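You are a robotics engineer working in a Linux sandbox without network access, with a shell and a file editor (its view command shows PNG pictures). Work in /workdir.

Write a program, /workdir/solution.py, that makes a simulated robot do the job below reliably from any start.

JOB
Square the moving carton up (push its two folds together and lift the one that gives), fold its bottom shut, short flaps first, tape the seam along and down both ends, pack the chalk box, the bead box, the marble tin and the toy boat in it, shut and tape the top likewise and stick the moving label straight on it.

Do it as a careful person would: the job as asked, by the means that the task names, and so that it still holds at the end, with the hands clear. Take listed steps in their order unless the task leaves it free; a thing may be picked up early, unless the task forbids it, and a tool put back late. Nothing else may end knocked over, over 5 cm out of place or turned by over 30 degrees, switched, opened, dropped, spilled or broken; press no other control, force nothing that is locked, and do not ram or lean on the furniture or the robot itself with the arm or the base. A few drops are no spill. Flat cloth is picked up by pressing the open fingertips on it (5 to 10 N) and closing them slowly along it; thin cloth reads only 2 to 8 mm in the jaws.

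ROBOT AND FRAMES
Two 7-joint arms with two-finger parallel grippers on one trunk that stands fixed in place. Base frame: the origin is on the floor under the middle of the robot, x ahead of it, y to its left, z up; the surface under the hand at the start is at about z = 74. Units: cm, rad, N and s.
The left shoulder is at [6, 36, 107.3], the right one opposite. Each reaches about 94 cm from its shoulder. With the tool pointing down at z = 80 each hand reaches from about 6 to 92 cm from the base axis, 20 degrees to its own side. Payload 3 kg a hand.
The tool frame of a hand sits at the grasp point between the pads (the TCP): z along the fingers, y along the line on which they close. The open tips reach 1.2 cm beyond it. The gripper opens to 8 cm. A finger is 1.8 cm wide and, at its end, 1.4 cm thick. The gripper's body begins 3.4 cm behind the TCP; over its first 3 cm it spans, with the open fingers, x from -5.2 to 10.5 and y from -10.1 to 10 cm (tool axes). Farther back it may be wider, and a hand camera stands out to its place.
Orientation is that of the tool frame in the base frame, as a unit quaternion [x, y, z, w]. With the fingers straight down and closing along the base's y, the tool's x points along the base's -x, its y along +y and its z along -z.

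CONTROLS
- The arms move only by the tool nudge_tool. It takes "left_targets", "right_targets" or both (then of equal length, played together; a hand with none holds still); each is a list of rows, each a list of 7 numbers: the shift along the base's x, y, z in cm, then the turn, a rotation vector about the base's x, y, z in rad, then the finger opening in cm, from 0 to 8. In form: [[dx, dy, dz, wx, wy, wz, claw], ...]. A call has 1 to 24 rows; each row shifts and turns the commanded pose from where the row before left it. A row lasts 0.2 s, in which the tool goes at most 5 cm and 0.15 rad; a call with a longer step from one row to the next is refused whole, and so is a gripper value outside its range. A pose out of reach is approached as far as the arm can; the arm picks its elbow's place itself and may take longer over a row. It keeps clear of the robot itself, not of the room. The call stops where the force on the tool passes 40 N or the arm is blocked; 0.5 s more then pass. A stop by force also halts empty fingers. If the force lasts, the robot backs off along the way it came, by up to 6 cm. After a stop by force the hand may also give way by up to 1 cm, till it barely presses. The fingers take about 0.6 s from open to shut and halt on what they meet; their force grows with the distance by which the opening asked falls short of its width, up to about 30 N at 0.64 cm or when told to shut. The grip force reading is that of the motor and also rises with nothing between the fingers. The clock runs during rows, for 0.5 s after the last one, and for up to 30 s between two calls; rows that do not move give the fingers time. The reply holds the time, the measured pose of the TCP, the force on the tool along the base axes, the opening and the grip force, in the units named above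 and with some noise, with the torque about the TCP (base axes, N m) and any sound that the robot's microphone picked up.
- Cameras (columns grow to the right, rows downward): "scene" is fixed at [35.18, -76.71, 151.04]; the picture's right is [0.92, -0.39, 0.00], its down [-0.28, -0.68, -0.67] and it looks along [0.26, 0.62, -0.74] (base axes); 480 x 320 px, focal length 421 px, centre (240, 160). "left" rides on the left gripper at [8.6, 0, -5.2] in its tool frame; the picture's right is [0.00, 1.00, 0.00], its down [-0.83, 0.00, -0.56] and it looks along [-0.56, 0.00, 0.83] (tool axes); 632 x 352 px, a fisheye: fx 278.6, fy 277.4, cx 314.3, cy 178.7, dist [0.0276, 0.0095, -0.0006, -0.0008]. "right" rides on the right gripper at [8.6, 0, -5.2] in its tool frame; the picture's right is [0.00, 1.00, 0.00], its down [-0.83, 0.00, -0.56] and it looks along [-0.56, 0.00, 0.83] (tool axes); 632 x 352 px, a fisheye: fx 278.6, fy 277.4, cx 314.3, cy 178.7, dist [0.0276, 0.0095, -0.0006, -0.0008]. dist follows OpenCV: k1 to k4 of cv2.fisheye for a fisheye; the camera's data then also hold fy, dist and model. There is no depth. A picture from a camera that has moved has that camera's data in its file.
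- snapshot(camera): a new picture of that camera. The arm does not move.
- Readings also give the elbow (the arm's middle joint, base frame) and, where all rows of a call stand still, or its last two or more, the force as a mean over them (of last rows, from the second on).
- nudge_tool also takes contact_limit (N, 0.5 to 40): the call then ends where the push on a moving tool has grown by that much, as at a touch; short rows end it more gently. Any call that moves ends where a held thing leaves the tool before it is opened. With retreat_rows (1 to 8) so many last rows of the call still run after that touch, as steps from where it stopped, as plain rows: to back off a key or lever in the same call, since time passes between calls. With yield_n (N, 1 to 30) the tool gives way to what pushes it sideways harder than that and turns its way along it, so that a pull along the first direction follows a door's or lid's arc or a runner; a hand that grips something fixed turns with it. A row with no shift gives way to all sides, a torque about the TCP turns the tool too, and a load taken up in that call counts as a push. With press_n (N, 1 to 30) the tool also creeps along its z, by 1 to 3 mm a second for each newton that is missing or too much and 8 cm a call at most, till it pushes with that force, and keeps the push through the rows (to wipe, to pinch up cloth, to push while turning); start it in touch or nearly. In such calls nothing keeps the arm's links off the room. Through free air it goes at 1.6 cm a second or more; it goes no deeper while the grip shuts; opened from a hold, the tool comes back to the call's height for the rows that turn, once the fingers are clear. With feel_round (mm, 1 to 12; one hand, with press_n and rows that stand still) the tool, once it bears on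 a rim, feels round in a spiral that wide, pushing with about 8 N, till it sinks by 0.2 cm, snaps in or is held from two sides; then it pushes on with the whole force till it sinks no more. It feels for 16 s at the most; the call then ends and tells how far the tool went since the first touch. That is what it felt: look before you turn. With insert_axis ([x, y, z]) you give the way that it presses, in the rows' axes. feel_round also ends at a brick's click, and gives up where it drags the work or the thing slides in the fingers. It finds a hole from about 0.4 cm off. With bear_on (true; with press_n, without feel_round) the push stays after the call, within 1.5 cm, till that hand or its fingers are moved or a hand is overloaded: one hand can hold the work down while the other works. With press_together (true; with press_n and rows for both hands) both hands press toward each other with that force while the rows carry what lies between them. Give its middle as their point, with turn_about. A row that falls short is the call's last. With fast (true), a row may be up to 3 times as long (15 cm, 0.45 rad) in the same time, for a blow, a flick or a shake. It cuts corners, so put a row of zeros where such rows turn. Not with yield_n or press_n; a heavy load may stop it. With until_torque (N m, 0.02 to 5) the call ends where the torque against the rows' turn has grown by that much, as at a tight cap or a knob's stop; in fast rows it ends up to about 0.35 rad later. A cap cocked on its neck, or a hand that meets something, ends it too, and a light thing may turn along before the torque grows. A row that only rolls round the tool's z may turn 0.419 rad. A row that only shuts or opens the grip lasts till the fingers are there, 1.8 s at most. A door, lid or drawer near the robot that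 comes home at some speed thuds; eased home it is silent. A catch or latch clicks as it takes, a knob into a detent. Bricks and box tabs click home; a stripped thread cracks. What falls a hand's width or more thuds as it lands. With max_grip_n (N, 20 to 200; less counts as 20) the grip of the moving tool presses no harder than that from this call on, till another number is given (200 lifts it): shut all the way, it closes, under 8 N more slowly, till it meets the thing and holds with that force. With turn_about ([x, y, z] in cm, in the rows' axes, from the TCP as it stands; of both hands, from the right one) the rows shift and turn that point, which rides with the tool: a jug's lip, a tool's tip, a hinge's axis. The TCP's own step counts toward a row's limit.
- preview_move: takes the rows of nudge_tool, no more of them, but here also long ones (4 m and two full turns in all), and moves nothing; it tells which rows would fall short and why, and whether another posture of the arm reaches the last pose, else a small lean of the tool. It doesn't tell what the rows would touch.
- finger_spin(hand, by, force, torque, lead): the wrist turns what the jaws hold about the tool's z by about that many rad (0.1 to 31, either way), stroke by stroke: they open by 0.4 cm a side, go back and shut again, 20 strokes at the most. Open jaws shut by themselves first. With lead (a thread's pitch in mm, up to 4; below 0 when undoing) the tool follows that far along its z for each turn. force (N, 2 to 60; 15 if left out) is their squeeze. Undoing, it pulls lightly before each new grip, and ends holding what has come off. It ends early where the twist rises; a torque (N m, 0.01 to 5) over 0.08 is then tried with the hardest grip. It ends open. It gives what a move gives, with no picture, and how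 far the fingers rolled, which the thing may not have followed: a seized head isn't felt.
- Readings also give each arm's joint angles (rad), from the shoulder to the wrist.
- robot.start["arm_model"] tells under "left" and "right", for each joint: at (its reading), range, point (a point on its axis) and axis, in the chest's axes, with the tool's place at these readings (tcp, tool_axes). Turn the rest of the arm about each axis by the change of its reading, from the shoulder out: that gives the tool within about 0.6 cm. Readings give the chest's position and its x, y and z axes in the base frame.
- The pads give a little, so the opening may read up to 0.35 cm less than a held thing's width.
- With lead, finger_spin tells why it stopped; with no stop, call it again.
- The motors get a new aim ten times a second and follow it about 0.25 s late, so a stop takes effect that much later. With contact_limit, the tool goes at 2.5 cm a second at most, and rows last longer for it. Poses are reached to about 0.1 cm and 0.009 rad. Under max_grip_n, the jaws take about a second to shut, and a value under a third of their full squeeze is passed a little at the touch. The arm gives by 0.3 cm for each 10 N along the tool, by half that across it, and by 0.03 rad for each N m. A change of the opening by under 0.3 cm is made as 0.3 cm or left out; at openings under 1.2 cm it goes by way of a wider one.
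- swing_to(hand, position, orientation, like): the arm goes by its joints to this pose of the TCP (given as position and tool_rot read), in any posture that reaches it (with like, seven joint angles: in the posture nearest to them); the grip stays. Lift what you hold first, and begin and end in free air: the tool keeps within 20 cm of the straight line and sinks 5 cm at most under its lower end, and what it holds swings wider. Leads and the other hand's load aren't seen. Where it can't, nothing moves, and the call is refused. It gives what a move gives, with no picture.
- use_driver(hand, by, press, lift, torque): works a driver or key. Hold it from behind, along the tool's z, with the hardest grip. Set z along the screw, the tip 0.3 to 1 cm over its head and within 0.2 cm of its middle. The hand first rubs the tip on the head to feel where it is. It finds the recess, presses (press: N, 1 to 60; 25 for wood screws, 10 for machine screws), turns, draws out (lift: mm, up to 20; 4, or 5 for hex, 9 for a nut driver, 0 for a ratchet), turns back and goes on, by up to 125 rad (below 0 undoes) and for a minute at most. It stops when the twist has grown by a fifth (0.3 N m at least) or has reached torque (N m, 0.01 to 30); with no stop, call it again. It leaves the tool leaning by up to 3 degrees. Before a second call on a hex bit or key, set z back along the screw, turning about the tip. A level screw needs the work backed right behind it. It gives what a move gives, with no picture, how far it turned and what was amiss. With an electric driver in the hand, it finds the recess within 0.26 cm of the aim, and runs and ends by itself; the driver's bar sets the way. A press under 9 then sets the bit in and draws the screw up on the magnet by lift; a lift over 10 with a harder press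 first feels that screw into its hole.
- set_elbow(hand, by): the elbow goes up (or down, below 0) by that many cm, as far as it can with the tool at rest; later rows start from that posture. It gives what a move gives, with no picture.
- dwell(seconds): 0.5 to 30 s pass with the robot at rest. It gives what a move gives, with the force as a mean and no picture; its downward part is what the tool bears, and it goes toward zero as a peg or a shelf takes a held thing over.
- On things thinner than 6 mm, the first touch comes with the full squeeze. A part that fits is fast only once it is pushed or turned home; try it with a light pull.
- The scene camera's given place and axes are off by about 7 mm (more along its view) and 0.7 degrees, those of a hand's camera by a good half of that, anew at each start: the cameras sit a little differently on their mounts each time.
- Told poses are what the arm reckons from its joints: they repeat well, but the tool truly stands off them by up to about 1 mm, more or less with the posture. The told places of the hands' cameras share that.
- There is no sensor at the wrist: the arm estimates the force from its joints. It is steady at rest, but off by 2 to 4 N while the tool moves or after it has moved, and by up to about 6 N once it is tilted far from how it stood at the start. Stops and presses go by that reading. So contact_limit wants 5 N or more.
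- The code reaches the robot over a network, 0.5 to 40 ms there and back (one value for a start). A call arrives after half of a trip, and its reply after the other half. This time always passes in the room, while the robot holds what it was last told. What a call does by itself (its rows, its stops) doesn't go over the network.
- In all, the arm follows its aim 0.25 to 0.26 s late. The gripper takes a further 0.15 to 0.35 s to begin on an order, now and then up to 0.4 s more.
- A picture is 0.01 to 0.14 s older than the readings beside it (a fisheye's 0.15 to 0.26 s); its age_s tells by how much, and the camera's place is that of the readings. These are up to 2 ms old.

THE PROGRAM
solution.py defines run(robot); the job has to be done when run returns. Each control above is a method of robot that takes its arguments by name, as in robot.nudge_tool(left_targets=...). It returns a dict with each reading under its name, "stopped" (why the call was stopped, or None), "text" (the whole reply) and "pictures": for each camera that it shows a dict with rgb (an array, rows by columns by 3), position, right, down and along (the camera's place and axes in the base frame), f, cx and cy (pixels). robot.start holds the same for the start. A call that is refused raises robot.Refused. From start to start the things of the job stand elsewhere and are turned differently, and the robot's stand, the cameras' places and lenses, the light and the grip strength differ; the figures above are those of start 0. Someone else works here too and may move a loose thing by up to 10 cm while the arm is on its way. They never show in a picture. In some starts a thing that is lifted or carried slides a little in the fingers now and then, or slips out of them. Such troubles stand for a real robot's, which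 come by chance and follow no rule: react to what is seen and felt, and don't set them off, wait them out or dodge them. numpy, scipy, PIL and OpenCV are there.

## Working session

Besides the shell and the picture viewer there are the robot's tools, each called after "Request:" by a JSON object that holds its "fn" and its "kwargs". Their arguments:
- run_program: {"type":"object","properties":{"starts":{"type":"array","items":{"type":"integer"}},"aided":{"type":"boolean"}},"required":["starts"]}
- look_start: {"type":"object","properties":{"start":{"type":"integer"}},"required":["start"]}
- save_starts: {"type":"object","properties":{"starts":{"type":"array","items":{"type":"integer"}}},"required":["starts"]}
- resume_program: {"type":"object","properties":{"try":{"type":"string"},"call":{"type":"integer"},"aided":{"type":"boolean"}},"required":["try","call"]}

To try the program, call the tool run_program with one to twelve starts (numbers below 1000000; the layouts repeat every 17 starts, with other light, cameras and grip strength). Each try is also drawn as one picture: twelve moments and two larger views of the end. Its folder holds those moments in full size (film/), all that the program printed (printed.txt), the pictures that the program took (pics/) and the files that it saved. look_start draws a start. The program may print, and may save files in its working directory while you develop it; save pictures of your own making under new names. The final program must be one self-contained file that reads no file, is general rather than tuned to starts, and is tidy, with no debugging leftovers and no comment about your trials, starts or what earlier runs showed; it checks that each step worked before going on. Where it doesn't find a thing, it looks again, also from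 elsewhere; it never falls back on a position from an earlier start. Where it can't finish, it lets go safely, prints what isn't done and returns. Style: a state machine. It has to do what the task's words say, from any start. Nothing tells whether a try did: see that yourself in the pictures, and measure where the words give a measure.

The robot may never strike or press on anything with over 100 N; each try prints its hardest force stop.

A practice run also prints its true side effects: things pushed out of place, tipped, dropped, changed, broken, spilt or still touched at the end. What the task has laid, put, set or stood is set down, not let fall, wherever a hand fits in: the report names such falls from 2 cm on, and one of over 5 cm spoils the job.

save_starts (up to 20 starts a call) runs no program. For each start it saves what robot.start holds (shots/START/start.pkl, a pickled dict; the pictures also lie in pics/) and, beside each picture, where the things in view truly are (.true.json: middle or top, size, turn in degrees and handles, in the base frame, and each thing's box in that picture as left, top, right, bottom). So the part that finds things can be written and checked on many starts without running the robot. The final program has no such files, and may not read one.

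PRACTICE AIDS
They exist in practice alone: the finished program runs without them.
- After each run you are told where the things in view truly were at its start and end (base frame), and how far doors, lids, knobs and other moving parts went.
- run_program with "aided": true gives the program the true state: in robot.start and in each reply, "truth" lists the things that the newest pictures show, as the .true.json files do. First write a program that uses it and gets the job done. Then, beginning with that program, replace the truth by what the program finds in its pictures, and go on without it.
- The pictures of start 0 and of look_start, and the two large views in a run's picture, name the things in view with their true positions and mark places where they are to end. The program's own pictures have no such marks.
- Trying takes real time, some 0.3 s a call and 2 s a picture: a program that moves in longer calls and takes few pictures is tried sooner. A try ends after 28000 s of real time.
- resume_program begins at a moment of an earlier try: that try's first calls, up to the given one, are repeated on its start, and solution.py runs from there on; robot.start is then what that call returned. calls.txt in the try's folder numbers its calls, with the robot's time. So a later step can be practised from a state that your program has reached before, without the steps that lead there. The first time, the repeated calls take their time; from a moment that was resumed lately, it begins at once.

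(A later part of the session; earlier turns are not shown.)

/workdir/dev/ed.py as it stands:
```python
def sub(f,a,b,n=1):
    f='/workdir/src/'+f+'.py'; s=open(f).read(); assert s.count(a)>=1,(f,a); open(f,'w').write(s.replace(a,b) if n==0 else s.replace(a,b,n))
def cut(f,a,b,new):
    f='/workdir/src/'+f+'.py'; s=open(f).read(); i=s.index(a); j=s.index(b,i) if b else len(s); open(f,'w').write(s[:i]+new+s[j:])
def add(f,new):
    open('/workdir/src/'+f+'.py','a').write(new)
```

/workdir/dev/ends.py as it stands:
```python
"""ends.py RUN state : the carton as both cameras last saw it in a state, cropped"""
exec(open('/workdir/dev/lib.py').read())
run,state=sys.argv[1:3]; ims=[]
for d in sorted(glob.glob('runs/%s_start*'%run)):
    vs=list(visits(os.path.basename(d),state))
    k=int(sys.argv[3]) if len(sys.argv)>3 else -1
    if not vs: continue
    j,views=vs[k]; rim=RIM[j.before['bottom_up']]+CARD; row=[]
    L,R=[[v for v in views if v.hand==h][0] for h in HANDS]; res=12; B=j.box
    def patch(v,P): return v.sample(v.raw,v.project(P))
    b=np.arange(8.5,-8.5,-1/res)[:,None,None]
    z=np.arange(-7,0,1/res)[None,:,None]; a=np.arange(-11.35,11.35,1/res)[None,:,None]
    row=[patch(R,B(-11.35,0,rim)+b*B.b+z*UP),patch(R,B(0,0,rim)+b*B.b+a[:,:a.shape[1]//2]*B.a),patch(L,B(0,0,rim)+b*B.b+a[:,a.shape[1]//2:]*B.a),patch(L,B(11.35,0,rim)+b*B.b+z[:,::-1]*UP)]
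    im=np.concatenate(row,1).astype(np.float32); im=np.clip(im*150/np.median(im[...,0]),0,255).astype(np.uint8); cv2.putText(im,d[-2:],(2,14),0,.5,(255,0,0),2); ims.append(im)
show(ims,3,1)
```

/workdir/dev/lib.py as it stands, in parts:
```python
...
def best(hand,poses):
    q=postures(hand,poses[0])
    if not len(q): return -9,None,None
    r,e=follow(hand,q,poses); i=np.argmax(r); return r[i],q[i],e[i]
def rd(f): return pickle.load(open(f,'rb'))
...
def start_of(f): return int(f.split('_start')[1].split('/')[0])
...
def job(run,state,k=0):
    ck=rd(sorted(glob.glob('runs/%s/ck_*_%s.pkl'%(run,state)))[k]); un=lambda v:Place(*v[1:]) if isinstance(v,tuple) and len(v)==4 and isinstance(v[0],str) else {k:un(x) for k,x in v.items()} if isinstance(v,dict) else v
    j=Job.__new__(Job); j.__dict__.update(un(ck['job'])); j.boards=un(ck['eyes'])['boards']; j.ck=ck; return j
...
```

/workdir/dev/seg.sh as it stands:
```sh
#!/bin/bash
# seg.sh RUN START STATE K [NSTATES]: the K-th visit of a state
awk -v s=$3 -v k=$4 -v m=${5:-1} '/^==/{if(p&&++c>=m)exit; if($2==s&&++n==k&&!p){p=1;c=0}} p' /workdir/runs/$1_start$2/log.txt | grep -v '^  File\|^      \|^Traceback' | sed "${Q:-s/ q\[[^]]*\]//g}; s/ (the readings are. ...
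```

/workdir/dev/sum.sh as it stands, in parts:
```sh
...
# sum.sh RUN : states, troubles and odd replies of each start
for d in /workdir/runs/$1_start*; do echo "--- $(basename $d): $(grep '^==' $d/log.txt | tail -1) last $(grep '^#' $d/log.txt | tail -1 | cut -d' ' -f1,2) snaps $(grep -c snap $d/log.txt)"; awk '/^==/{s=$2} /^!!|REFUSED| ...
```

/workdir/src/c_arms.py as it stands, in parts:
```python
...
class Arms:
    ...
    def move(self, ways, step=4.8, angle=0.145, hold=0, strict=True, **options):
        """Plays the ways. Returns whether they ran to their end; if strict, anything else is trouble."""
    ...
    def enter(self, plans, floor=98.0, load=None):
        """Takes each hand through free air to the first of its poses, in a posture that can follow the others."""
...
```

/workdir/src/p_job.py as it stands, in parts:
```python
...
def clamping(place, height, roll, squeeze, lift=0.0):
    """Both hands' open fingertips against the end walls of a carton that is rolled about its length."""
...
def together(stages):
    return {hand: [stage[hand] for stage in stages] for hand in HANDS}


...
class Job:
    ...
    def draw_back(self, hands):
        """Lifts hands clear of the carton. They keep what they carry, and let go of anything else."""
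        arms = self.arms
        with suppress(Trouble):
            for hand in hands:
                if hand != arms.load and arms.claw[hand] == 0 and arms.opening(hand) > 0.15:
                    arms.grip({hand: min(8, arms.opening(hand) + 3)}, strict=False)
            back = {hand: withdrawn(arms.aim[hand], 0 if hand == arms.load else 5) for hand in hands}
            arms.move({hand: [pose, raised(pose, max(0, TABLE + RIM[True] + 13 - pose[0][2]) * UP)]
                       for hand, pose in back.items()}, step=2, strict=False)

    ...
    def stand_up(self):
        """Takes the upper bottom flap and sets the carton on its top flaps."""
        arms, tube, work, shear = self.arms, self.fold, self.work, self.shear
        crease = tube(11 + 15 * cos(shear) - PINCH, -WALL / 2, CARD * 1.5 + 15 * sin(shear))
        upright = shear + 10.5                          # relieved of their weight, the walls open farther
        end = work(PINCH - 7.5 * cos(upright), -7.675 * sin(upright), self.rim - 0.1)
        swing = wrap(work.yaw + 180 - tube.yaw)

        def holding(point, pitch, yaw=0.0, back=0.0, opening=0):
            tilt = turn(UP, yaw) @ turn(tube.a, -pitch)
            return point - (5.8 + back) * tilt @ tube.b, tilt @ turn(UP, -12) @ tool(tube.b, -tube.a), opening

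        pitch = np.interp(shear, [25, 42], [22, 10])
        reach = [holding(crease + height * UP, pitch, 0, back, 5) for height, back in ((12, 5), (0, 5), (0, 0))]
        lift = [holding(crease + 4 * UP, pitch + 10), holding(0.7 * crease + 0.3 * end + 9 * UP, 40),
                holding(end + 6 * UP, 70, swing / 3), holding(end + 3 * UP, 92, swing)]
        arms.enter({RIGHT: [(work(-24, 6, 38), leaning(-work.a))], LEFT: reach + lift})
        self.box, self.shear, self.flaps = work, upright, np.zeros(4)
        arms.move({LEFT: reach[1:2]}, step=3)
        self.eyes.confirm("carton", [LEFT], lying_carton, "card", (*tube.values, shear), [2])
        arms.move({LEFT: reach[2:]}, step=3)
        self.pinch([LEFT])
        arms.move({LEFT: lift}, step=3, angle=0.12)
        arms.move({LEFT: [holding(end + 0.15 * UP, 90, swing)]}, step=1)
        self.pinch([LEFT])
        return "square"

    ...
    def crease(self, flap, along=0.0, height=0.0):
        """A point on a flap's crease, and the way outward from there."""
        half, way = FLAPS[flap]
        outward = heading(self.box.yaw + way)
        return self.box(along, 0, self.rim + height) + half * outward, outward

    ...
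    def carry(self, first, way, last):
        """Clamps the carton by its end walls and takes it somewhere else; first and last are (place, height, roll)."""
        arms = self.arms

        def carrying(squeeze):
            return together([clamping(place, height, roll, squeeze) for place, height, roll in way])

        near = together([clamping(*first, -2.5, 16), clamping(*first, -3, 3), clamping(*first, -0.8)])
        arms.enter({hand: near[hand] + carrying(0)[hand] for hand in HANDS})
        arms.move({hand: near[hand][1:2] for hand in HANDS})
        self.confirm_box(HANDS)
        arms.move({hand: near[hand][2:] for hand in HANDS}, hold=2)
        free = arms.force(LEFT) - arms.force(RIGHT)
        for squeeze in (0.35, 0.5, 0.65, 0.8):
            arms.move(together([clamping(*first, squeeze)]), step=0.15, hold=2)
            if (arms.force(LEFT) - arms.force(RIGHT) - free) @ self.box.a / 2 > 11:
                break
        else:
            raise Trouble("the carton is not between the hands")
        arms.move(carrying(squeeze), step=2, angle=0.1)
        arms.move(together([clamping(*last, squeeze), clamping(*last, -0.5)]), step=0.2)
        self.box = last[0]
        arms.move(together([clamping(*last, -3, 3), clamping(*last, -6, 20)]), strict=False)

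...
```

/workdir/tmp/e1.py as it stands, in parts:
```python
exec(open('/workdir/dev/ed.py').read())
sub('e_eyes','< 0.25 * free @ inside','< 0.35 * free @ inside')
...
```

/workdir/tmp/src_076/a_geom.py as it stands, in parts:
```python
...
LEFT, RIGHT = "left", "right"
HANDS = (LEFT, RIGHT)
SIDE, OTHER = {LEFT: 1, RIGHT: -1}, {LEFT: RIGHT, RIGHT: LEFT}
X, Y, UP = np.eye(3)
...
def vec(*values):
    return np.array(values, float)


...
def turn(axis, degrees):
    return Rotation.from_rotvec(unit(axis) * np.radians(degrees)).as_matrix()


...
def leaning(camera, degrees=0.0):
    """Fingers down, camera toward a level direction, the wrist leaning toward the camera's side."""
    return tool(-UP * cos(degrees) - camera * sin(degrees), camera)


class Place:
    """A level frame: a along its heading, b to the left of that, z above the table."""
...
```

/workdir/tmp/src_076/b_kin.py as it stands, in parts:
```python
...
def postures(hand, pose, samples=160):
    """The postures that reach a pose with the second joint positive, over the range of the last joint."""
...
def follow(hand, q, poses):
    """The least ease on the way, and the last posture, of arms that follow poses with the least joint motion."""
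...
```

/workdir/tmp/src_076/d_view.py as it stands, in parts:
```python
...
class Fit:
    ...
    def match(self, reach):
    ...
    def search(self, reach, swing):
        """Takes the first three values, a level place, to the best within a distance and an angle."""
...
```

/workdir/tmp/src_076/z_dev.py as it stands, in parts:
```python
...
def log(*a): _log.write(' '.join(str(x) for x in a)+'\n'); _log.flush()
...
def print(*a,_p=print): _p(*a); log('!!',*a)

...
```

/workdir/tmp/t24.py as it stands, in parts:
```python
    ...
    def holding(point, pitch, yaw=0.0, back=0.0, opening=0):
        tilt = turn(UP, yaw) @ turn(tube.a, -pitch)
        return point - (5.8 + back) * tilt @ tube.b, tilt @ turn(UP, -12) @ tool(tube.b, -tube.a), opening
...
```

```bash
cd /workdir; cat > tmp/t25.py <<'E'
exec(open('/workdir/dev/lib.py').read())
np.set_printoptions(precision=2)
def steeper(P,box,by): return {h:(p[0],turn(box.b,-SIDE[h]*by)@p[1],8) for h,p in P.items()}
seen=set()
for r in sorted(glob.glob('runs/07[67]_start*'),key=lambda r:start_of(r+'/')%17):
    try: j=job(r[5:],'turn_over')
    except Exception: continue
    k=start_of(r+'/')%17
    if k in seen and k not in (3,16): continue
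    seen.add(k)
    box,aloft,work=j.box,Place(j.work.x+6,j.work.y,90),j.work
    way=[(box,15.6,0),*((aloft,21,roll) for roll in range(0,181,10)),(work,12.4,180),(work,8.4,180)]
    car=together([clamping(p,h,ro,0) for p,h,ro in way]); out=[]
    for a,z,by in ((-6,16,0),(-2.5,16,0),(-3,16,15),(-3,16,25),(-3,16,35),(-3,13,20)):
        near=together([steeper(clamping(box,10.6,0,a,z),box,by),clamping(box,10.6,0,-3,3),clamping(box,10.6,0,-0.8)])
        out.append('%.2f %.2f s%.0f'%(*[best(h,near[h]+car[h])[0] for h in HANDS],0))
    e,q,_=best(LEFT,near[LEFT][1:]+car[LEFT])
    print(k,np.array(box.values),*out,'%.2f'%e,q,sep=' | ')
print(near[LEFT][0][1][:,2],near[LEFT][1][1][:,2])
E
python3 tmp/t25.py; for s in 300 302 305 310; do awk '/== turn_over/{f=1} /== check_open/{f=0} f' runs/077_start$s/log.txt | sed 's/ F\[[^]]*\]//g; s/ R\[.*//' | grep ' L\[' | cut -c1-200 | sed -n '2p;5,6p;8,12p'; echo; done
```

```text
0 | [ 57.55 -10.24 122.33] | -0.09 0.35 s0 | -0.07 0.35 s0 | -0.03 0.35 s0 | 0.02 0.35 s0 | 0.05 0.36 s0 | 0.04 0.34 s0 | 0.19 | [ 0.06  0.3   0.61  2.28  2.4   0.19 -2.79]
1 | [ 63.24  -9.23 120.86] | 0.19 0.42 s0 | 0.19 0.41 s0 | 0.14 0.41 s0 | 0.09 0.42 s0 | 0.13 0.42 s0 | 0.12 0.42 s0 | 0.32 | [-0.09  0.43  0.71  2.16  2.08  0.13 -2.6 ]
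2 | [ 58.54  -4.14 130.03] | -0.02 0.33 s0 | -0.03 0.34 s0 | -0.02 0.34 s0 | -0.01 0.34 s0 | 0.01 0.33 s0 | -0.01 0.34 s0 | 0.15 | [ 1.49  0.25 -0.86  2.46  2.36  0.42 -2.42]
3 | [ 58.95   3.96 138.4 ] | 0.04 -9.00 s0 | 0.06 0.34 s0 | -0.01 0.34 s0 | 0.08 0.34 s0 | 0.04 0.34 s0 | 0.08 0.34 s0 | 0.09 | [ 1.94  0.32 -1.37  2.61  2.42  0.5  -2.35]
4 | [ 58.85  -2.48 129.9 ] | -0.04 0.34 s0 | 0.02 0.34 s0 | -0.03 0.34 s0 | 0.03 0.34 s0 | -0.00 0.33 s0 | 0.02 0.34 s0 | 0.14 | [ 1.59  0.26 -0.99  2.49  2.31  0.46 -2.39]
5 | [ 58.    -8.89 125.56] | -0.03 0.34 s0 | -0.05 0.35 s0 | -0.03 0.35 s0 | 0.01 0.35 s0 | 0.07 0.34 s0 | 0.00 0.34 s0 | 0.17 | [ 0.13  0.27  0.53  2.3   2.5   0.2  -2.82]
6 | [ 57.98  -7.43 125.38] | -0.04 0.35 s0 | -0.04 0.34 s0 | 0.01 0.34 s0 | -0.01 0.34 s0 | 0.05 0.35 s0 | 0.02 0.35 s0 | 0.16 | [ 0.01  0.26  0.62  2.33  2.47  0.21 -2.82]
9 | [ 57.61  -9.92 123.22] | -0.07 0.34 s0 | -0.07 0.35 s0 | -0.03 0.36 s0 | 0.01 0.35 s0 | 0.05 0.34 s0 | 0.03 0.35 s0 | 0.19 | [ 0.1   0.29  0.57  2.29  2.43  0.2  -2.79]
10 | [ 58.19  -0.81 131.53] | 0.04 0.33 s0 | 0.01 0.34 s0 | 0.00 0.34 s0 | 0.04 0.34 s0 | 0.01 0.33 s0 | 0.04 0.34 s0 | 0.13 | [ 1.67  0.23 -1.08  2.54  2.35  0.46 -2.42]
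11 | [ 57.85 -10.2  124.29] | -0.06 0.35 s0 | -0.06 0.35 s0 | -0.04 0.35 s0 | 0.04 0.34 s0 | 0.05 0.35 s0 | 0.03 0.34 s0 | 0.20 | [ 0.13  0.3   0.55  2.28  2.48  0.19 -2.82]
12 | [ 58.69  -8.03 128.61] | -0.06 0.34 s0 | -0.03 0.35 s0 | 0.01 0.34 s0 | -0.02 0.35 s0 | 0.06 0.34 s0 | 0.02 0.35 s0 | 0.17 | [ 1.34  0.27 -0.65  2.38  2.38  0.37 -2.42]
13 | [ 57.86  -4.28 129.42] | -0.01 0.34 s0 | -0.03 0.34 s0 | -0.04 0.34 s0 | 0.01 0.34 s0 | -0.01 0.34 s0 | 0.00 0.34 s0 | 0.14 | [ 1.54  0.24 -0.9   2.48  2.36  0.42 -2.42]
14 | [ 58.28 -10.28 125.66] | -0.07 0.35 s0 | -0.07 0.34 s0 | -0.05 0.34 s0 | 0.04 0.34 s0 | 0.05 0.35 s0 | 0.02 0.35 s0 | 0.19 | [ 0.22  0.29  0.47  2.27  2.52  0.19 -2.82]
15 | [ 58.2   -6.56 127.72] | -0.06 0.34 s0 | -0.02 0.34 s0 | 0.01 0.34 s0 | -0.02 0.34 s0 | 0.00 0.34 s0 | -0.02 0.35 s0 | 0.15 | [ 1.48  0.27 -0.82  2.43  2.33  0.42 -2.39]
16 | [ 58.98   3.41 137.62] | 0.08 -9.00 s0 | 0.04 0.34 s0 | 0.01 0.34 s0 | 0.02 0.34 s0 | 0.05 0.34 s0 | 0.01 0.34 s0 | 0.10 | [ 1.92  0.32 -1.34  2.6   2.41  0.5  -2.35]
[ 0.32 -0.3  -0.9 ] [ 0.53 -0.48 -0.69]
#219 292s sw L[49.3 7.2 102.6] o8.0 q[-1.22 1.09 1.64 2.52 -1.68 0.48 0.60] 
#225 296s L[48.8 2.9 88.7] o8.0 q[-0.92 1.25 1.29 2.39 -2.25 0.50 0.96]
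#228 298s L[50.1 1.1 85.7] o8.0 q[-0.83 1.32 1.23 2.30 -2.32 0.51 0.98]
#230 302s L[50.6 0.2 85.7] o8.0 q[-0.80 1.32 1.23 2.27 -2.29 0.50 0.96]
#231 307s L[64.6 2.2 95.5] o8.0 q[-0.69 1.47 1.37 1.67 -0.09 0.96 -0.67]
#232 312s L[63.6 2.2 95.6] o8.0 q[-0.73 1.39 1.53 2.10 0.98 -0.34 -0.12]
#233 317s L[51.6 0.4 83.7] o8.0 q[0.18 0.51 0.49 2.10 2.45 0.16 0.22]
#234 319s L[51.3 0.8 82.6] o8.0 q[0.20 0.52 0.47 2.12 2.47 0.20 0.20]

#223 300s sw L[48.2 12.2 102.7] o8.0 q[-1.38 1.39 1.70 2.64 -1.78 0.75 0.58] 
#229 305s L[47.7 8.0 88.6] o8.0 q[-1.15 1.44 1.32 2.54 -2.30 0.67 0.85]
#232 306s L[49.2 6.3 85.7] o8.0 q[-1.04 1.43 1.25 2.44 -2.37 0.63 0.93]
#234 310s L[49.6 5.4 85.7] o8.0 q[-1.01 1.44 1.26 2.42 -2.35 0.63 0.91]
#235 311s L[49.7 5.4 85.7] o8.0 q[-1.01 1.44 1.26 2.42 -2.35 0.63 0.91]
#236 316s L[64.6 8.8 95.5] o8.0 q[-0.83 1.46 1.37 1.72 -0.10 1.05 -0.69]
#237 322s L[63.6 8.9 95.6] o8.0 q[-0.91 1.25 1.48 2.22 0.92 -0.17 0.01]
#238 327s L[50.6 6.4 83.5] o8.0 q[0.00 0.44 0.56 2.24 2.60 0.22 0.08]

#200 262s sw L[55.3 19.2 98.9] o8.0 q[-0.87 0.35 1.29 2.11 -0.44 1.16 -0.18] 
#203 268s sw L[58.0 42.8 153.0] o8.0 q[1.33 -0.60 -1.05 1.32 0.03 1.36 -0.73] 
#204 270s sw L[57.4 5.3 113.5] o8.0 q[1.95 0.06 -1.60 2.03 0.92 1.05 -1.21] 
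#206 272s L[47.6 18.4 102.5] o8.0 q[2.52 0.74 -2.11 2.75 1.80 0.75 -1.65] 
#211 275s L[47.6 13.7 101.6] o8.0 q[2.52 0.72 -1.97 2.69 1.88 0.67 -1.61]
#212 277s L[47.3 14.1 88.6] o8.0 q[2.08 0.69 -1.45 2.66 2.36 0.74 -2.01]
#215 278s L[48.9 12.6 85.7] o8.0 q[1.93 0.76 -1.28 2.58 2.43 0.78 -2.02]
#216 281s L[49.6 11.9 85.7] o8.0 q[1.91 0.77 -1.27 2.56 2.41 0.78 -2.01]

#222 295s sw L[55.8 6.0 101.0] o8.0 q[-0.22 0.39 0.84 1.83 -0.23 1.26 -0.14] 
#225 302s sw L[49.0 14.0 102.6] o8.0 q[2.52 0.60 -2.07 2.64 1.75 0.72 -1.73] 
#226 302s L[49.0 13.9 102.6] o8.0 q[2.52 0.60 -2.07 2.64 1.74 0.72 -1.73] 
#231 306s L[48.7 9.6 88.7] o8.0 q[1.96 0.58 -1.33 2.55 2.29 0.71 -2.11]
#234 308s L[50.0 8.0 85.7] o8.0 q[1.83 0.69 -1.19 2.48 2.35 0.76 -2.10]
#235 310s L[50.6 7.2 85.7] o8.0 q[1.81 0.70 -1.18 2.45 2.34 0.76 -2.08]
#236 311s L[50.6 7.2 85.7] o8.0 q[1.81 0.70 -1.17 2.45 2.33 0.76 -2.08]
#237 312s L[50.7 7.3 85.7] o8.0 q[1.81 0.70 -1.17 2.45 2.33 0.76 -2.08]
```

```bash
cd /workdir; cat > tmp/t26.py <<'E'
import re,glob,numpy as np
np.set_printoptions(precision=2,suppress=True,linewidth=200)
rows=[]
for d in sorted(glob.glob('runs/069_*')+glob.glob('runs/07[067]_start*')):
    L=open(d+'/log.txt').read().split('\n'); st=''; Q=[]; conf=None; short=0
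    for l in L+['== end']:
        if l.startswith('=='):
            if st=='turn_over' and conf is not None:
                q=np.array(Q[conf:-1]); lo=np.array([-2.86,-1.73,-2.86,.1,-2.86,-.58,-3.65]); hi=np.array([2.86,1.73,2.86,3.04,2.86,3.12,2.08])
                m=np.minimum(q-lo,hi-q); rows.append((q[0][4],d[5:],int(d.split('start')[1])%17,q[0],'mid',q[-3],'end',q[-1],'%.2f j%d'%(m.min(),m.min(0).argmin()+1),short))
            st=l.split()[1]; Q=[]; conf=None; short=0
        m=re.search(r'L\[[^]]*\] F\[[^]]*\] o\S+ q\[([^]]*)\]',l)
        if m: Q.append(np.array(m.group(1).split(),float))
        if 'confirm' in l: conf=len(Q)
        if 'short' in l: short+=1
for r in sorted(rows,key=lambda r:r[0]): print(*r[1:4],*r[4:6],*r[8:])
E
python3 tmp/t26.py
```

```text
Traceback (most recent call last):
  File "/workdir/tmp/t26.py", line 10, in <module>
    m=np.minimum(q-lo,hi-q); rows.append((q[0][4],d[5:],int(d.split('start')[1])%17,q[0],'mid',q[-3],'end',q[-1],'%.2f j%d'%(m.min(),m.min(0).argmin()+1),short))
                                                                                               ~^^^^
IndexError: index -3 is out of bounds for axis 0 with size 1
```

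```bash
cd /workdir; sed -i "s/if st=='turn_over' and conf is not None:/if st=='turn_over' and conf is not None and len(Q)>conf+3:/" tmp/t26.py; python3 tmp/t26.py
```

```text
070_start100 15 [-1.   1.4  1.3  2.4 -2.4  0.6  0.9] mid [-0.9  1.3  1.5  2.2  0.9 -0.2  0. ] 0.23 j2 0
070_start91 6 [-0.9  1.4  1.3  2.4 -2.4  0.6  0.9] mid [-0.8  1.3  1.5  2.2  1.  -0.2 -0. ] 0.33 j2 0
070_start94 9 [-0.8  1.3  1.2  2.3 -2.4  0.6  1.1] mid [-0.7  1.4  1.5  2.1  1.  -0.3 -0.1] 0.23 j2 0
077_start302 13 [-1.04  1.43  1.25  2.44 -2.37  0.63  0.93] mid [-0.91  1.25  1.48  2.22  0.92 -0.17  0.01] 0.26 j5 0
077_start308 2 [-1.02  1.44  1.26  2.42 -2.37  0.64  0.94] mid [-0.91  1.24  1.48  2.22  0.92 -0.17  0.02] 0.24 j5 0
076_start233 12 [-0.91  1.41  1.26  2.36 -2.36  0.62  0.98] mid [-0.81  1.31  1.49  2.17  0.9  -0.26  0.01] 0.26 j2 0
077_start304 15 [-0.96  1.41  1.25  2.38 -2.34  0.59  0.92] mid [-0.84  1.28  1.49  2.18  0.93 -0.23 -0.01] 0.27 j2 0
077_start301 12 [-0.88  1.29  1.22  2.33 -2.33  0.48  0.98] mid [-0.78  1.33  1.5   2.15  0.93 -0.29 -0.02] 0.27 j2 0
077_start303 14 [-0.84  1.37  1.24  2.3  -2.33  0.56  0.97] mid [-0.68  1.3   1.5   2.08  1.03 -0.35 -0.03] 0.23 j6 0
077_start311 5 [-0.88  1.36  1.24  2.33 -2.33  0.56  0.95] mid [-0.77  1.33  1.5   2.14  0.94 -0.29 -0.04] 0.27 j2 0
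076_start277 5 [-0.9   1.41  1.25  2.34 -2.32  0.59  0.9 ] mid [-0.77  1.33  1.5   2.14  0.96 -0.28 -0.05] 0.25 j2 0
077_start300 11 [-0.83  1.32  1.23  2.3  -2.32  0.51  0.98] mid [-0.73  1.39  1.53  2.1   0.98 -0.34 -0.12] 0.24 j6 0
069_start73 5 [-0.9  1.4  1.2  2.4 -2.3  0.6  0.9] mid [-0.8  1.3  1.5  2.1  0.9 -0.3 -0. ] 0.23 j2 0
069_start75 7 [-0.9  1.4  1.3  2.4 -2.3  0.6  0.9] mid [-0.8  1.3  1.5  2.2  0.9 -0.2 -0. ] 0.23 j2 0
069_start79 11 [-0.9  1.4  1.3  2.3 -2.3  0.6  0.9] mid [-0.8  1.3  1.5  2.1  1.  -0.3 -0.1] 0.23 j2 0
069_start80 12 [-0.9  1.4  1.3  2.3 -2.3  0.6  0.9] mid [-0.8  1.3  1.5  2.2  0.9 -0.2  0. ] 0.23 j2 0
069_start83 15 [-1.   1.4  1.3  2.4 -2.3  0.6  0.8] mid [-0.9  1.3  1.5  2.2  0.9 -0.2  0. ] 0.23 j2 0
070_start85 0 [-0.8  1.3  1.2  2.3 -2.3  0.5  1. ] mid [-0.7  1.3  1.5  2.1  1.  -0.3 -0. ] 0.23 j2 0
070_start96 11 [-0.9  1.4  1.2  2.3 -2.3  0.6  1. ] mid [-0.7  1.4  1.5  2.1  1.  -0.3 -0.1] 0.23 j2 0
070_start99 14 [-0.8  1.3  1.2  2.3 -2.3  0.5  1. ] mid [-0.7  1.4  1.5  2.1  1.  -0.3 -0.1] 0.23 j2 0
076_start247 9 [-0.84  1.31  1.22  2.3  -2.3   0.48  0.95] mid [-0.72  1.34  1.51  2.1   0.99 -0.31 -0.09] 0.24 j2 0
076_start278 6 [-0.95  1.44  1.25  2.36 -2.3   0.59  0.83] mid [-0.81  1.32  1.5   2.16  0.93 -0.27 -0.04] 0.28 j2 0
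076_start289 0 [-0.79  1.29  1.22  2.27 -2.3   0.49  1.  ] mid [-0.7   1.37  1.52  2.09  0.98 -0.33 -0.09] 0.25 j6 0
077_start306 0 [-0.82  1.29  1.21  2.29 -2.29  0.46  0.95] mid [-0.71  1.36  1.52  2.09  0.98 -0.33 -0.09] 0.25 j6 0
070_start103 1 [-0.4  0.8  0.9  2.4 -0.1 -0.3 -0.8] mid [-0.6  1.   1.3  1.9  1.2 -0.   0. ] 0.28 j6 0
077_start307 1 [-0.33  0.77  0.84  2.36 -0.08 -0.38 -0.77] mid [-0.55  1.06  1.29  1.88  1.16 -0.07  0.02] 0.20 j6 0
076_start205 1 [-0.34  0.77  0.85  2.37 -0.07 -0.38 -0.79] mid [-0.56  1.06  1.29  1.88  1.16 -0.06  0.01] 0.20 j6 0
076_start222 1 [-0.38  0.78  0.87  2.38 -0.06 -0.38 -0.82] mid [-0.56  1.04  1.28  1.88  1.17 -0.04  0.02] 0.20 j6 0
069_start86 1 [-0.2  0.7  0.8  2.4  0.  -0.5 -0.8] mid [-0.6  1.   1.3  1.9  1.2 -0.1  0. ] 0.08 j6 0
069_start76 8 [-0.5  0.9  1.1  2.4  0.4 -0.5 -1.3] mid [-0.6  0.9  1.2  1.9  1.5  0.2 -0.3] 0.08 j6 0
076_start95 10 [ 1.89  0.74 -1.25  2.52  2.35  0.81 -2.06] mid [ 1.    0.4  -0.81  2.22  2.02  1.08 -0.15] 0.47 j5 1
077_start310 4 [ 1.83  0.69 -1.19  2.48  2.35  0.76 -2.1 ] mid [ 0.97  0.39 -0.75  2.21  2.01  1.05 -0.14] 0.49 j5 0
076_start282 10 [ 1.89  0.73 -1.25  2.52  2.36  0.79 -2.06] mid [ 1.    0.4  -0.81  2.22  2.02  1.08 -0.14] 0.48 j5 0
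076_start299 10 [ 1.89  0.72 -1.24  2.53  2.37  0.8  -2.07] mid [ 0.99  0.4  -0.81  2.22  2.02  1.09 -0.15] 0.46 j5 0
069_start72 4 [ 1.9  0.7 -1.2  2.5  2.4  0.8 -2.1] mid [ 1.   0.4 -0.8  2.2  2.   1.1 -0.1] 0.46 j5 0
069_start81 13 [ 1.9  0.8 -1.2  2.5  2.4  0.8 -2. ] mid [ 1.   0.4 -0.8  2.2  2.1  1.  -0.1] 0.46 j5 0
069_start84 16 [ 1.9  0.7 -1.3  2.6  2.4  0.8 -2.1] mid [ 1.   0.4 -0.9  2.2  2.   1.2 -0.1] 0.44 j4 0
070_start87 2 [ 1.9  0.7 -1.2  2.5  2.4  0.8 -2. ] mid [ 1.   0.4 -0.8  2.2  2.1  1.  -0.1] 0.46 j5 0
070_start88 3 [ 1.8  0.6 -1.3  2.6  2.4  0.8 -2.2] mid [ 0.9  0.4 -0.8  2.2  1.9  1.1 -0.2] 0.44 j4 0
077_start305 16 [ 1.93  0.76 -1.28  2.58  2.43  0.78 -2.02] mid [ 0.94  0.43 -0.86  2.24  1.97  1.24 -0.22] 0.43 j5 0
```

```bash
cd /workdir; cat > tmp/t27.py <<'E'
exec(open('/workdir/dev/lib.py').read())
np.set_printoptions(precision=1)
seen=set()
for r in sorted(glob.glob('runs/07[067]_start*')+glob.glob('runs/069_start*'),key=lambda r:(start_of(r+'/')%17,-int(r[5:8]))):
    try: j=job(r[5:],'turn_over')
    except Exception: continue
    k=start_of(r+'/')%17
    if k in seen: continue
    seen.add(k)
    f=sorted(glob.glob(r+'/[0-9]*_check_seam_l.pkl'))[0]; st=rd(f)['state']
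    box,aloft,work=j.box,Place(j.work.x+6,j.work.y,90),j.work
    way=[(box,15.6,0),*((aloft,21,roll) for roll in range(0,181,10)),(work,12.4,180),(work,8.4,180)]
    car=together([clamping(p,h,ro,0) for p,h,ro in way]); out=[]
    near=together([clamping(box,10.6,0,-2.5,16),clamping(box,10.6,0,-3,3),clamping(box,10.6,0,-0.8)])
    for h,n in ((LEFT,1),(LEFT,4),(RIGHT,4),(RIGHT,99)):
        poses=near[h]+car[h][:n]; now=np.array(st[h+'_joint angles']); ch=postures(h,poses[0]); room=follow(h,ch,poses)[0]
        score=np.minimum(room,.4)-.03*np.abs(ch-now).sum(1); i=np.argmax(score); out.append('%s %.2f'%(ch[i],room[i]))
    print(k,*out,sep=' | ')
E
python3 tmp/t27.py
```

```text
0 | [-1.   0.9  1.5  2.4 -1.7  0.4  0.7] 0.50 | [-1.   0.9  1.5  2.4 -1.7  0.4  0.7] 0.29 | [-0.9  1.1  1.4  1.6 -0.3  1.4 -1.7] 0.43 | [-1.   1.2  1.5  1.6 -0.4  1.5 -1.6] 0.35
1 | [-0.9  0.8  1.4  2.3 -1.3  0.2  0.4] 0.56 | [-0.9  0.5  1.4  2.4 -0.5 -0.1 -0.3] 0.19 | [-0.8  1.1  1.3  1.3 -0.3  1.5 -1.7] 0.42 | [-0.8  1.1  1.3  1.3 -0.3  1.5 -1.7] 0.42
2 | [-1.2  1.1  1.6  2.5 -1.8  0.5  0.8] 0.43 | [-1.2  0.9  1.6  2.5 -1.8  0.4  0.9] 0.34 | [-0.6  1.1  1.3  1.3 -0.3  1.6 -1.7] 0.42 | [-0.7  1.2  1.4  1.3 -0.4  1.6 -1.7] 0.34
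3 | [-1.5  1.   1.7  2.7 -1.8  0.4  0.9] 0.37 | [-1.5  1.1  1.7  2.7 -1.8  0.5  0.9] 0.33 | [-0.1  1.2  1.   0.8 -0.1  1.8 -1.9] 0.44 | [-0.2  1.2  1.2  0.8 -0.3  1.8 -1.8] 0.33
4 | [-1.3  1.   1.6  2.6 -1.8  0.4  0.8] 0.47 | [-1.3  1.   1.6  2.6 -1.8  0.4  0.8] 0.34 | [-0.6  1.1  1.3  1.3 -0.3  1.5 -1.7] 0.43 | [-0.6  1.2  1.3  1.3 -0.3  1.6 -1.7] 0.34
5 | [-1.1  1.   1.6  2.5 -1.8  0.5  0.8] 0.45 | [-1.1  0.9  1.6  2.5 -1.7  0.4  0.8] 0.32 | [-0.8  1.1  1.4  1.5 -0.3  1.5 -1.7] 0.42 | [-0.9  1.2  1.4  1.5 -0.4  1.5 -1.7] 0.35
6 | [-1.1  0.6  1.5  2.5 -1.6  0.1  0.9] 0.45 | [-1.1  1.   1.6  2.5 -1.7  0.4  0.7] 0.29 | [-0.8  1.1  1.4  1.5 -0.3  1.5 -1.7] 0.44 | [-0.8  1.2  1.4  1.5 -0.4  1.5 -1.7] 0.34
7 | [-1.1  1.   1.6  2.5 -1.8  0.5  0.8] 0.45 | [-1.1  0.9  1.6  2.5 -1.8  0.4  0.9] 0.34 | [-0.8  1.1  1.3  1.4 -0.3  1.5 -1.7] 0.44 | [-0.8  1.2  1.4  1.4 -0.3  1.5 -1.7] 0.34
8 | [-1.1  0.7  1.4  2.4 -1.4  0.1  0.5] 0.56 | [-1.1  1.2  1.6  2.4 -1.7  0.6  0.5] 0.20 | [-0.7  1.2  1.3  1.3 -0.3  1.5 -1.7] 0.40 | [-0.7  1.2  1.3  1.3 -0.3  1.5 -1.7] 0.40
9 | [-1.   0.7  1.5  2.4 -1.7  0.2  0.8] 0.51 | [-1.1  0.9  1.6  2.4 -1.7  0.3  0.7] 0.29 | [-0.9  1.2  1.4  1.6 -0.3  1.5 -1.7] 0.41 | [-0.9  1.2  1.5  1.6 -0.4  1.5 -1.6] 0.35
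10 | [-1.4  1.1  1.7  2.6 -1.8  0.5  0.8] 0.42 | [-1.4  1.1  1.7  2.6 -1.8  0.5  0.8] 0.29 | [-0.6  1.1  1.3  1.3 -0.3  1.6 -1.7] 0.42 | [-0.6  1.2  1.3  1.3 -0.3  1.6 -1.7] 0.34
11 | [-1.   0.8  1.5  2.4 -1.7  0.3  0.8] 0.51 | [-1.   1.   1.6  2.4 -1.7  0.4  0.8] 0.29 | [-0.9  1.1  1.4  1.5 -0.3  1.5 -1.7] 0.43 | [-0.9  1.2  1.4  1.5 -0.4  1.5 -1.7] 0.35
12 | [-1.1  0.5  1.5  2.4 -1.6  0.   0.9] 0.43 | [-1.1  1.   1.6  2.5 -1.7  0.4  0.7] 0.29 | [-0.9  1.2  1.4  1.5 -0.4  1.5 -1.7] 0.40 | [-0.9  1.2  1.4  1.5 -0.4  1.5 -1.7] 0.34
13 | [-1.2  1.   1.6  2.6 -1.8  0.5  0.8] 0.44 | [-1.2  0.9  1.6  2.5 -1.8  0.4  0.9] 0.35 | [-0.7  1.1  1.3  1.4 -0.3  1.5 -1.7] 0.45 | [-0.7  1.2  1.4  1.4 -0.3  1.5 -1.7] 0.34
14 | [-1.   1.   1.6  2.4 -1.8  0.5  0.8] 0.46 | [-1.   0.9  1.5  2.4 -1.8  0.3  0.9] 0.32 | [-0.8  1.1  1.3  1.5 -0.3  1.5 -1.7] 0.45 | [-0.9  1.2  1.4  1.5 -0.4  1.6 -1.7] 0.34
15 | [-1.2  1.   1.6  2.5 -1.8  0.4  0.8] 0.47 | [-1.2  0.9  1.6  2.5 -1.8  0.3  0.9] 0.37 | [-0.8  1.2  1.4  1.4 -0.3  1.5 -1.7] 0.40 | [-0.8  1.2  1.4  1.4 -0.3  1.5 -1.7] 0.34
16 | [-1.5  0.9  1.7  2.7 -1.8  0.4  0.9] 0.38 | [-1.5  1.1  1.7  2.7 -1.9  0.6  0.9] 0.30 | [-0.2  1.2  1.1  0.9 -0.2  1.7 -1.8] 0.42 | [-0.2  1.2  1.2  0.9 -0.3  1.7 -1.8] 0.34
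```

```bash
cd /workdir; python3 - <<'E'
exec(open('/workdir/dev/ed.py').read())
sub('p_job','''        arms = self.arms

        def carrying(squeeze):
            return together([clamping(place, height, roll, squeeze) for place, height, roll in way])

        near = together([clamping(*first, -2.5, 16), clamping(*first, -3, 3), clamping(*first, -0.8)])
        arms.enter({hand: near[hand] + carrying(0)[hand] for hand in HANDS})
''','''        arms, near = self.arms, together([clamping(*first, -2.5, 16), clamping(*first, -3, 3), clamping(*first, -0.8)])
        arms.enter(near)
''')
sub('p_job','arms.move(carrying(squeeze), step=2, angle=0.1)','arms.move(together([clamping(*stage, squeeze) for stage in way]), step=2, angle=0.1)')
sub('p_job','''        reach = [holding(crease + height * UP, pitch, 0, back, 5) for height, back in ((12, 5), (0, 5), (0, 0))]
''','''        above = vec(0, -np.clip(crease[1], 0, 7), 12)   # no nearer to the left shoulder than the elbow allows
        reach = [holding(crease + shift, pitch, 0, back, 5) for shift, back in ((above, 5), (0, 5), (0, 0))]
''')
sub('p_job','''        arms.enter({RIGHT: [(work(-24, 6, 38), leaning(-work.a))], LEFT: reach + lift})
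        self.box, self.shear, self.flaps = work, upright, np.zeros(4)
''','''        self.box, self.shear, self.flaps = work, upright, np.zeros(4)
        arms.enter({RIGHT: [(work(-24, 6, 38), leaning(-work.a))], LEFT: reach + lift})
''')
E
grep -n '^==\|!!' runs/077_start307/log.txt | sed -n '38,80p' | cut -c1-100 | paste - - -; W=230 bash dev/seg.sh 077 307 hold_shut 2 6 | grep -v 'preview' | head -120
```

```text
435:== check_open 378 479s	440:== fold_long 383 480s	452:== hold_shut 395 502s
462:== take_gun 404 514s	489:== aim_gun 419 529s	497:== tape 423 537s
538:== return_gun 463 602s	555:== check_seam 473 616s	560:!! No tape is seen on the carton's left end
561:== hold_shut 478 619s	571:== take_gun 487 628s	598:== aim_gun 502 642s
606:== tape 506 650s	607:!! In tape: the right arm cannot follow the seam	609:== take_gun 507 652s
610:== return_gun 507 652s	629:== take_gun 520 668s	656:== aim_gun 535 680s
664:== tape 539 688s	697:== return_gun 571 744s	713:!! In return_gun: the tape gun is not back in its place
715:== take_gun 582 760s	743:== return_gun 597 772s	760:== check_seam 607 782s
765:!! No tape is seen on the carton's left end	766:== take_label 612 786s	783:== stick_label 623 805s
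805:== press_label 642 830s	824:== check_label 664 857s	833:== give_up 670 860s
835:!! Not done: shutting and taping the top		
== hold_shut 395 502s
#397 504s L[61.4 -3.4 99.6] F[0.5 0.0 0.7] o8.0 
#398 506s L[61.4 -3.5 94.1] F[-0.1 -1.0 2.0] o8.0 
#399 508s L[60.2 -4.0 87.7] F[2.0 1.3 4.4] o8.0 
#400 509s L[60.0 -4.2 86.4] F[-0.6 0.1 7.0] o8.0 
#401 511s R[65.3 -23.9 98.0] F[1.6 0.8 2.0] o0.0 
#403 514s R[68.1 -21.9 107.8] F[2.8 -0.5 0.3] o7.9 
   fit [63.7 -10.7 115.0 92.9 83.8 86.5 84.6 86.8] 0.94
   fit [63.7 -10.7 115.0 92.9 83.9 86.3 84.8 86.8] 0.94
   A bbf=90 btf=80 bw=92 fbf=90 ftf=80 lbf=90 ltf=90 lw=88 rtf=89 ([70.3, -7.4, 79.3], -65.0, 90) [63.4, -10.7, 74.8]
== take_gun 404 514s
#406 517s R[68.6 -43.1 102.1] F[1.8 -0.6 2.2] o7.0 
   fit [68.8 -42.7 0.1] 0.90
   fit [61.2 -42.7 180.1] 0.62
   fit [68.9 -42.7 0.3] 0.82
   gun centre [73.8 -41.0 74.0] 0.3
#409 518s R[68.7 -42.7 102.1] F[2.0 -0.7 2.1] o7.0 
#410 520s R[64.6 -42.8 86.2] F[2.2 1.1 3.0] o7.0 
   fit [68.8 -42.8 0.2] 0.89
   fit [61.1 -42.8 180.1] 0.86
   fit [68.8 -42.8 0.1] 0.80
   gun centre [73.8 -41.1 74.0] 0.1
   T red tape gun {'centre': [73.7, -41.2, 78.0], 'yaw': 0.0, 'tilt': 0, 'handles': [[64.4, -43.0, 78.0]]}
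#412 521s R[66.3 -42.8 82.6] F[2.0 -1.5 2.8] o7.0 
#413 524s R[68.7 -42.8 78.1] F[1.5 0.6 3.6] o7.0 
   confirm tape gun [68.8 -42.8 0.1]
   fit [69.0 -42.6 -1.9] 0.51
   A btf=80 bw=92 fbf=90 ftf=80 lbf=90 ltf=89 lw=88 ([70.3, -7.4, 79.3], -65.0, 90) [63.4, -10.7, 74.8]
   T red tape gun {'centre': [73.7, -41.2, 78.0], 'yaw': 0.0, 'tilt': 0, 'handles': [[64.4, -43.0, 78.0]]}
#415 526s R[68.6 -42.8 78.2] F[1.4 -0.3 3.6] o2.2 
#416 527s R[68.6 -42.8 82.1] F[0.9 -1.1 -1.8] o2.2 
#417 528s sw R[68.8 -42.8 91.0] F[1.1 0.3 -4.2] o2.2 
#418 529s sw R[68.7 -42.8 102.0] F[1.5 0.9 -2.9] o2.2 
   fit [0.3 0.0 3.0] 0.50
   fit [1.2 -0.0 -8.4] 0.07
   fit [0.3 0.1 3.5] 0.48
   gun err centre [0.1 -0.1 -0.0] handle [0.1 0.0 0.3]
== aim_gun 419 529s
#420 532s sw R[73.5 -40.6 114.3] F[1.6 0.0 -2.4] o2.2 
#421 534s sw R[77.8 -40.6 103.0] F[0.3 0.7 0.1] o2.2 
   fit [0.5 0.1 2.8] 0.42
   fit [1.1 0.0 -5.6] 0.10
   fit [0.4 0.1 3.3] 0.42
   gun err centre [-0.1 0.2 -0.1] handle [-0.4 -0.0 -0.2]
#423 537s R[76.2 -37.6 91.8] F[-0.2 0.4 -0.3] o2.2 
== tape 423 537s
#424 538s R[76.1 -37.4 91.9] F[-0.2 -0.8 -2.7] o2.2 
#425 539s R[76.0 -37.1 91.8] F[1.5 -0.7 -3.2] o2.2 
#426 540s R[75.9 -36.9 91.9] F[1.0 -0.6 -3.4] o2.2 
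#427 542s R[75.8 -36.8 91.8] F[2.3 -2.0 -2.0] o2.2 
#428 543s R[75.7 -36.6 91.8] F[4.1 -6.0 -1.0] o2.2 heard: rip
#429 545s R[76.7 -38.5 93.6] F[-0.6 1.5 -3.2] o2.2 heard: rip
#430 546s sw R[75.7 -36.1 97.6] F[1.5 -0.8 -0.3] o2.2 
#431 548s sw R[74.3 -33.2 101.0] F[0.3 -1.0 -0.3] o2.2 
#432 549s sw R[72.5 -29.5 103.8] F[2.0 -0.6 -0.6] o2.2 
#433 550s sw R[70.7 -25.5 105.5] F[2.9 -0.9 -2.1] o2.2 
#434 552s sw R[68.6 -21.1 106.4] F[2.5 0.0 -0.4] o2.2 
#435 553s R[68.6 -21.1 106.2] F[2.2 -0.3 2.4] o2.2 
#436 554s R[68.6 -21.1 106.0] F[1.8 0.0 4.2] o2.2 
#437 555s R[68.6 -21.1 105.8] F[2.2 -0.4 5.5] o2.2 
#438 556s R[68.6 -21.1 105.7] F[2.2 -0.8 10.9] o2.2 heard: rip
#439 559s R[64.1 -11.5 105.8] F[2.3 -1.8 9.6] o2.2 heard: rip, rip, rip
#440 563s L[70.2 1.3 89.5] F[0.7 -0.9 -1.0] o6.0 
#441 568s R[57.3 3.0 105.2] F[2.5 -0.5 7.2] o2.2 heard: rip, rip, rip
#442 571s R[50.4 17.9 91.0] F[2.5 1.6 -0.4] o2.2 
#443 573s L[67.0 -2.5 87.6] F[-0.5 -0.5 -0.6] o6.0 
#444 575s L[67.1 -2.5 86.0] F[-1.5 -0.8 0.1] o6.0 
#445 576s R[50.5 17.7 91.0] F[1.4 2.9 -2.5] o2.2 
#446 578s R[50.6 17.4 91.0] F[0.8 2.5 -1.1] o2.2 
#447 579s R[50.8 17.2 91.0] F[1.0 2.0 -0.1] o2.2 
#448 580s R[50.8 17.1 91.0] F[0.5 5.2 -1.1] o2.2 
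#449 581s R[50.9 16.8 91.0] F[-0.5 4.4 -1.5] o2.2 
#450 582s R[51.0 16.5 91.0] F[-0.6 5.4 -0.3] o2.2 
#451 583s R[51.1 16.3 91.0] F[-0.5 4.7 0.1] o2.2 
#452 584s R[51.1 16.3 89.9] F[0.0 3.3 1.3] o2.2 
#453 586s R[51.3 16.1 89.9] F[0.6 3.7 -0.3] o2.2 
#454 587s R[51.4 15.9 89.9] F[0.9 3.4 -0.6] o2.2 
#455 588s R[51.5 15.6 89.9] F[0.7 4.1 -0.8] o2.2 
#456 589s R[51.5 15.6 88.9] F[-1.6 1.8 -0.7] o2.2 
#457 590s R[51.6 15.4 88.9] F[0.2 4.4 -2.2] o2.2 
#458 591s R[51.7 15.2 88.9] F[-1.9 5.2 -0.4] o2.2 
#459 592s R[51.7 15.1 87.9] F[0.5 1.8 -0.1] o2.2 
#460 596s R[56.6 4.7 99.2] F[0.0 4.0 -1.8] o2.2 heard: snap
#461 598s R[55.1 7.8 99.1] F[0.9 -0.3 -1.8] o2.2 
#462 599s L[73.2 15.8 96.5] F[-1.0 -1.8 0.0] o6.0 R[55.1 7.8 111.5] F[0.6 0.7 -2.2] o2.2 
#463 602s R[63.8 -10.6 113.5] F[2.1 0.0 -1.6] o2.2 
== return_gun 463 602s
#465 607s R[68.4 -42.8 100.0] F[0.8 -0.1 -1.7] o2.2 
   fit [0.4 0.0 3.6] 0.47
   fit [-2.7 -0.1 21.2] 0.05
   fit [0.3 0.1 4.2] 0.45
   gun err centre [0.1 -0.0 -0.1] handle [0.1 0.0 0.4]
#467 609s R[68.4 -42.8 81.0] F[0.2 -0.6 -0.4] o2.2 
#468 611s R[68.4 -42.8 78.1] F[1.4 -0.2 -0.5] o2.2 
#469 613s R[68.4 -42.8 78.2] F[1.8 0.1 5.5] o7.0 
#470 614s R[65.4 -42.9 83.2] F[1.9 -0.3 1.4] o7.0 
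#471 615s sw R[68.5 -42.7 93.0] F[2.5 0.9 0.7] o7.0 
#472 616s sw R[68.4 -42.7 102.0] F[0.9 -1.1 1.6] o7.0 
   fit [68.9 -42.6 -0.5] 0.92
   fit [61.1 -42.5 179.9] 0.67
   fit [68.8 -42.5 -0.3] 0.85
   gun centre [73.8 -40.9 74.0] -0.3
   T red tape gun {'centre': [73.8, -41.0, 78.0], 'yaw': 0.0, 'tilt': 0, 'handles': [[64.4, -42.8, 78.0]]}
== check_seam 473 616s
#476 619s L[58.7 0.2 108.1] F[-0.5 1.4 0.2] o8.0 R[68.7 -21.6 107.7] F[0.0 0.0 0.1] o8.0 
   fit [64.7 -13.0 117.5 91.8 87.4 80.2 85.8 77.5] 0.85
   fit [64.7 -13.0 117.5 91.7 88.3 76.9 86.7 78.6] 0.84
   A bbf=90 btf=86 bw=92 ftf=86 lbf=90 ltf=90 lw=88 rtf=90 rw=88 ([71.5, -9.4, 79.2], -63.0, 90) [64.6, -12.8, 74.8]
!! No tape is seen on the carton's left end
```

```bash
cd /workdir; python3 dev/ends.py 077 check_seam -1; cp tmp/m.png tmp/m1.png; cat > tmp/t28.py <<'E'
import re,glob,sys
for d in sorted(glob.glob('runs/%s_start*'%sys.argv[1])):
    st='';out=[];cur=[]
    for l in open(d+'/log.txt').read().split('\n')+['== end']:
        if l.startswith('=='):
            if st=='tape' and len(cur)>10:
                Ls=[i for i,x in enumerate(cur) if re.match(r'#\d+ \d+s L\[',x)]; i=Ls[2]
                f=re.search(r'F\[([^]]*)\]',cur[i]).group(1); n=Ls[3]-i
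                out.append('Lf[%s] n%d'%(f,n))
            if st=='hold_shut':
                out.append('| hold F%s '%re.search(r'F\[([^]]*)\]',[x for x in cur if ' L[' in x][-1]).group(1).split()[2]+' '.join(re.findall(r'[bf][tb]f=(\d+)',[x for x in cur if x.startswith('   A')][-1])))
            st=l.split()[1]; cur=[]
        else: cur.append(l)
    print(d[5:],*out)
E
python3 tmp/t28.py 077; python3 tmp/t28.py 076
```

```text
077_start300 | hold F7.4 86 2 85 Lf[-1.4 0.1 9.4] n12 | hold F10.1 90 87 90 87 Lf[0.8 1.4 9.0] n10
077_start301 | hold F9.1 87 87 2 Lf[-0.9 -2.0 8.3] n12 | hold F7.3 89 88 89 89 Lf[-1.2 0.7 9.8] n13
077_start302 | hold F11.9 89 88 4 Lf[-4.1 2.7 17.5] n11 | hold F10.8 90 88 90 88 Lf[-3.0 3.1 12.8] n11
077_start303 | hold F9.1 87 2 88 Lf[-2.3 1.5 9.8] n13 | hold F8.3 90 86 90 86 Lf[-2.7 3.2 10.7] n10
077_start304 | hold F5.5 86 86 Lf[-2.0 4.6 11.2] n12 | hold F8.4 90 88 90 87 Lf[-1.3 3.7 10.9] n11
077_start305 | hold F14.0 87 2 88 Lf[-3.3 1.0 13.7] n13 | hold F7.3 90 85 90 86 Lf[-1.5 0.3 8.7] n11
077_start306 | hold F12.3 87 2 87 Lf[-3.4 -0.4 16.0] n14 | hold F5.7 90 82 90 84 Lf[-3.5 1.2 10.5] n12
077_start307 | hold F10.5 87 2 87 2 Lf[-2.2 1.2 11.1] n12 | hold F7.0 90 80 90 80 Lf[-1.5 -0.8 0.1] n18 | hold F4.6 90 86 90 86 Lf[-2.2 1.2 0.4] n9
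077_start308 | hold F6.9 86 86 Lf[-3.7 0.5 6.9] n12 | hold F6.4 90 85 90 84 Lf[-0.8 -2.2 3.2] n12
077_start309
077_start310 | hold F9.9 87 2 87 2 Lf[-2.3 1.3 11.0] n12 | hold F8.3 90 87 90 87 Lf[-2.3 3.0 10.9] n12
077_start311 | hold F9.7 86 2 86 Lf[-3.4 3.8 10.5] n13 | hold F9.8 90 86 90 87 Lf[-5.0 3.4 9.9] n12
076_start205 | hold F12.1 87 87 2 Lf[-0.5 2.6 12.4] n13 | hold F8.0 90 82 90 82 Lf[0.3 1.4 4.2] n13
076_start222 | hold F11.8 88 88 Lf[-2.8 2.3 13.2] n12 | hold F9.5 90 87 90 87 Lf[-3.2 1.9 12.8] n12
076_start224 | hold F8.7 88 2 89 2 Lf[-3.7 0.9 10.3] n15
076_start232
076_start233 | hold F11.6 87 87 2 Lf[-0.5 2.7 12.2] n13 | hold F11.0 90 88 90 87 Lf[-2.5 3.5 11.5] n11
076_start247 | hold F8.9 88 87 Lf[0.9 4.4 17.2] n12 | hold F8.5 88 85 88 90 Lf[-1.3 3.2 6.8] n11
076_start277 | hold F12.0 87 88 3 Lf[-0.6 2.7 13.2] n13 | hold F8.9 90 84 90 85 Lf[-0.4 2.5 7.8] n12
076_start278 | hold F10.5 88 2 88 2 Lf[-2.1 4.4 13.0] n13 | hold F10.7 90 87 90 86 Lf[-1.4 2.4 11.5] n12
076_start282 | hold F10.2 88 88 2 Lf[-2.0 4.1 11.8] n13 | hold F9.8 90 86 90 85 Lf[-3.6 1.7 7.0] n13
076_start289 | hold F10.6 87 2 87 2 Lf[-0.2 1.7 13.8] n13 | hold F8.3 90 83 90 82 Lf[0.2 0.7 6.5] n12
076_start299 | hold F9.5 87 2 87 3 Lf[-4.0 6.1 18.6] n12 | hold F14.1 87 90 90 Lf[-1.5 3.4 9.7] n13
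076_start95 | hold F12.0 87 2 87 2 Lf[-4.5 1.0 10.0] n12 | hold F11.0 90 86 90 87 Lf[-4.3 1.9 8.5] n11
```

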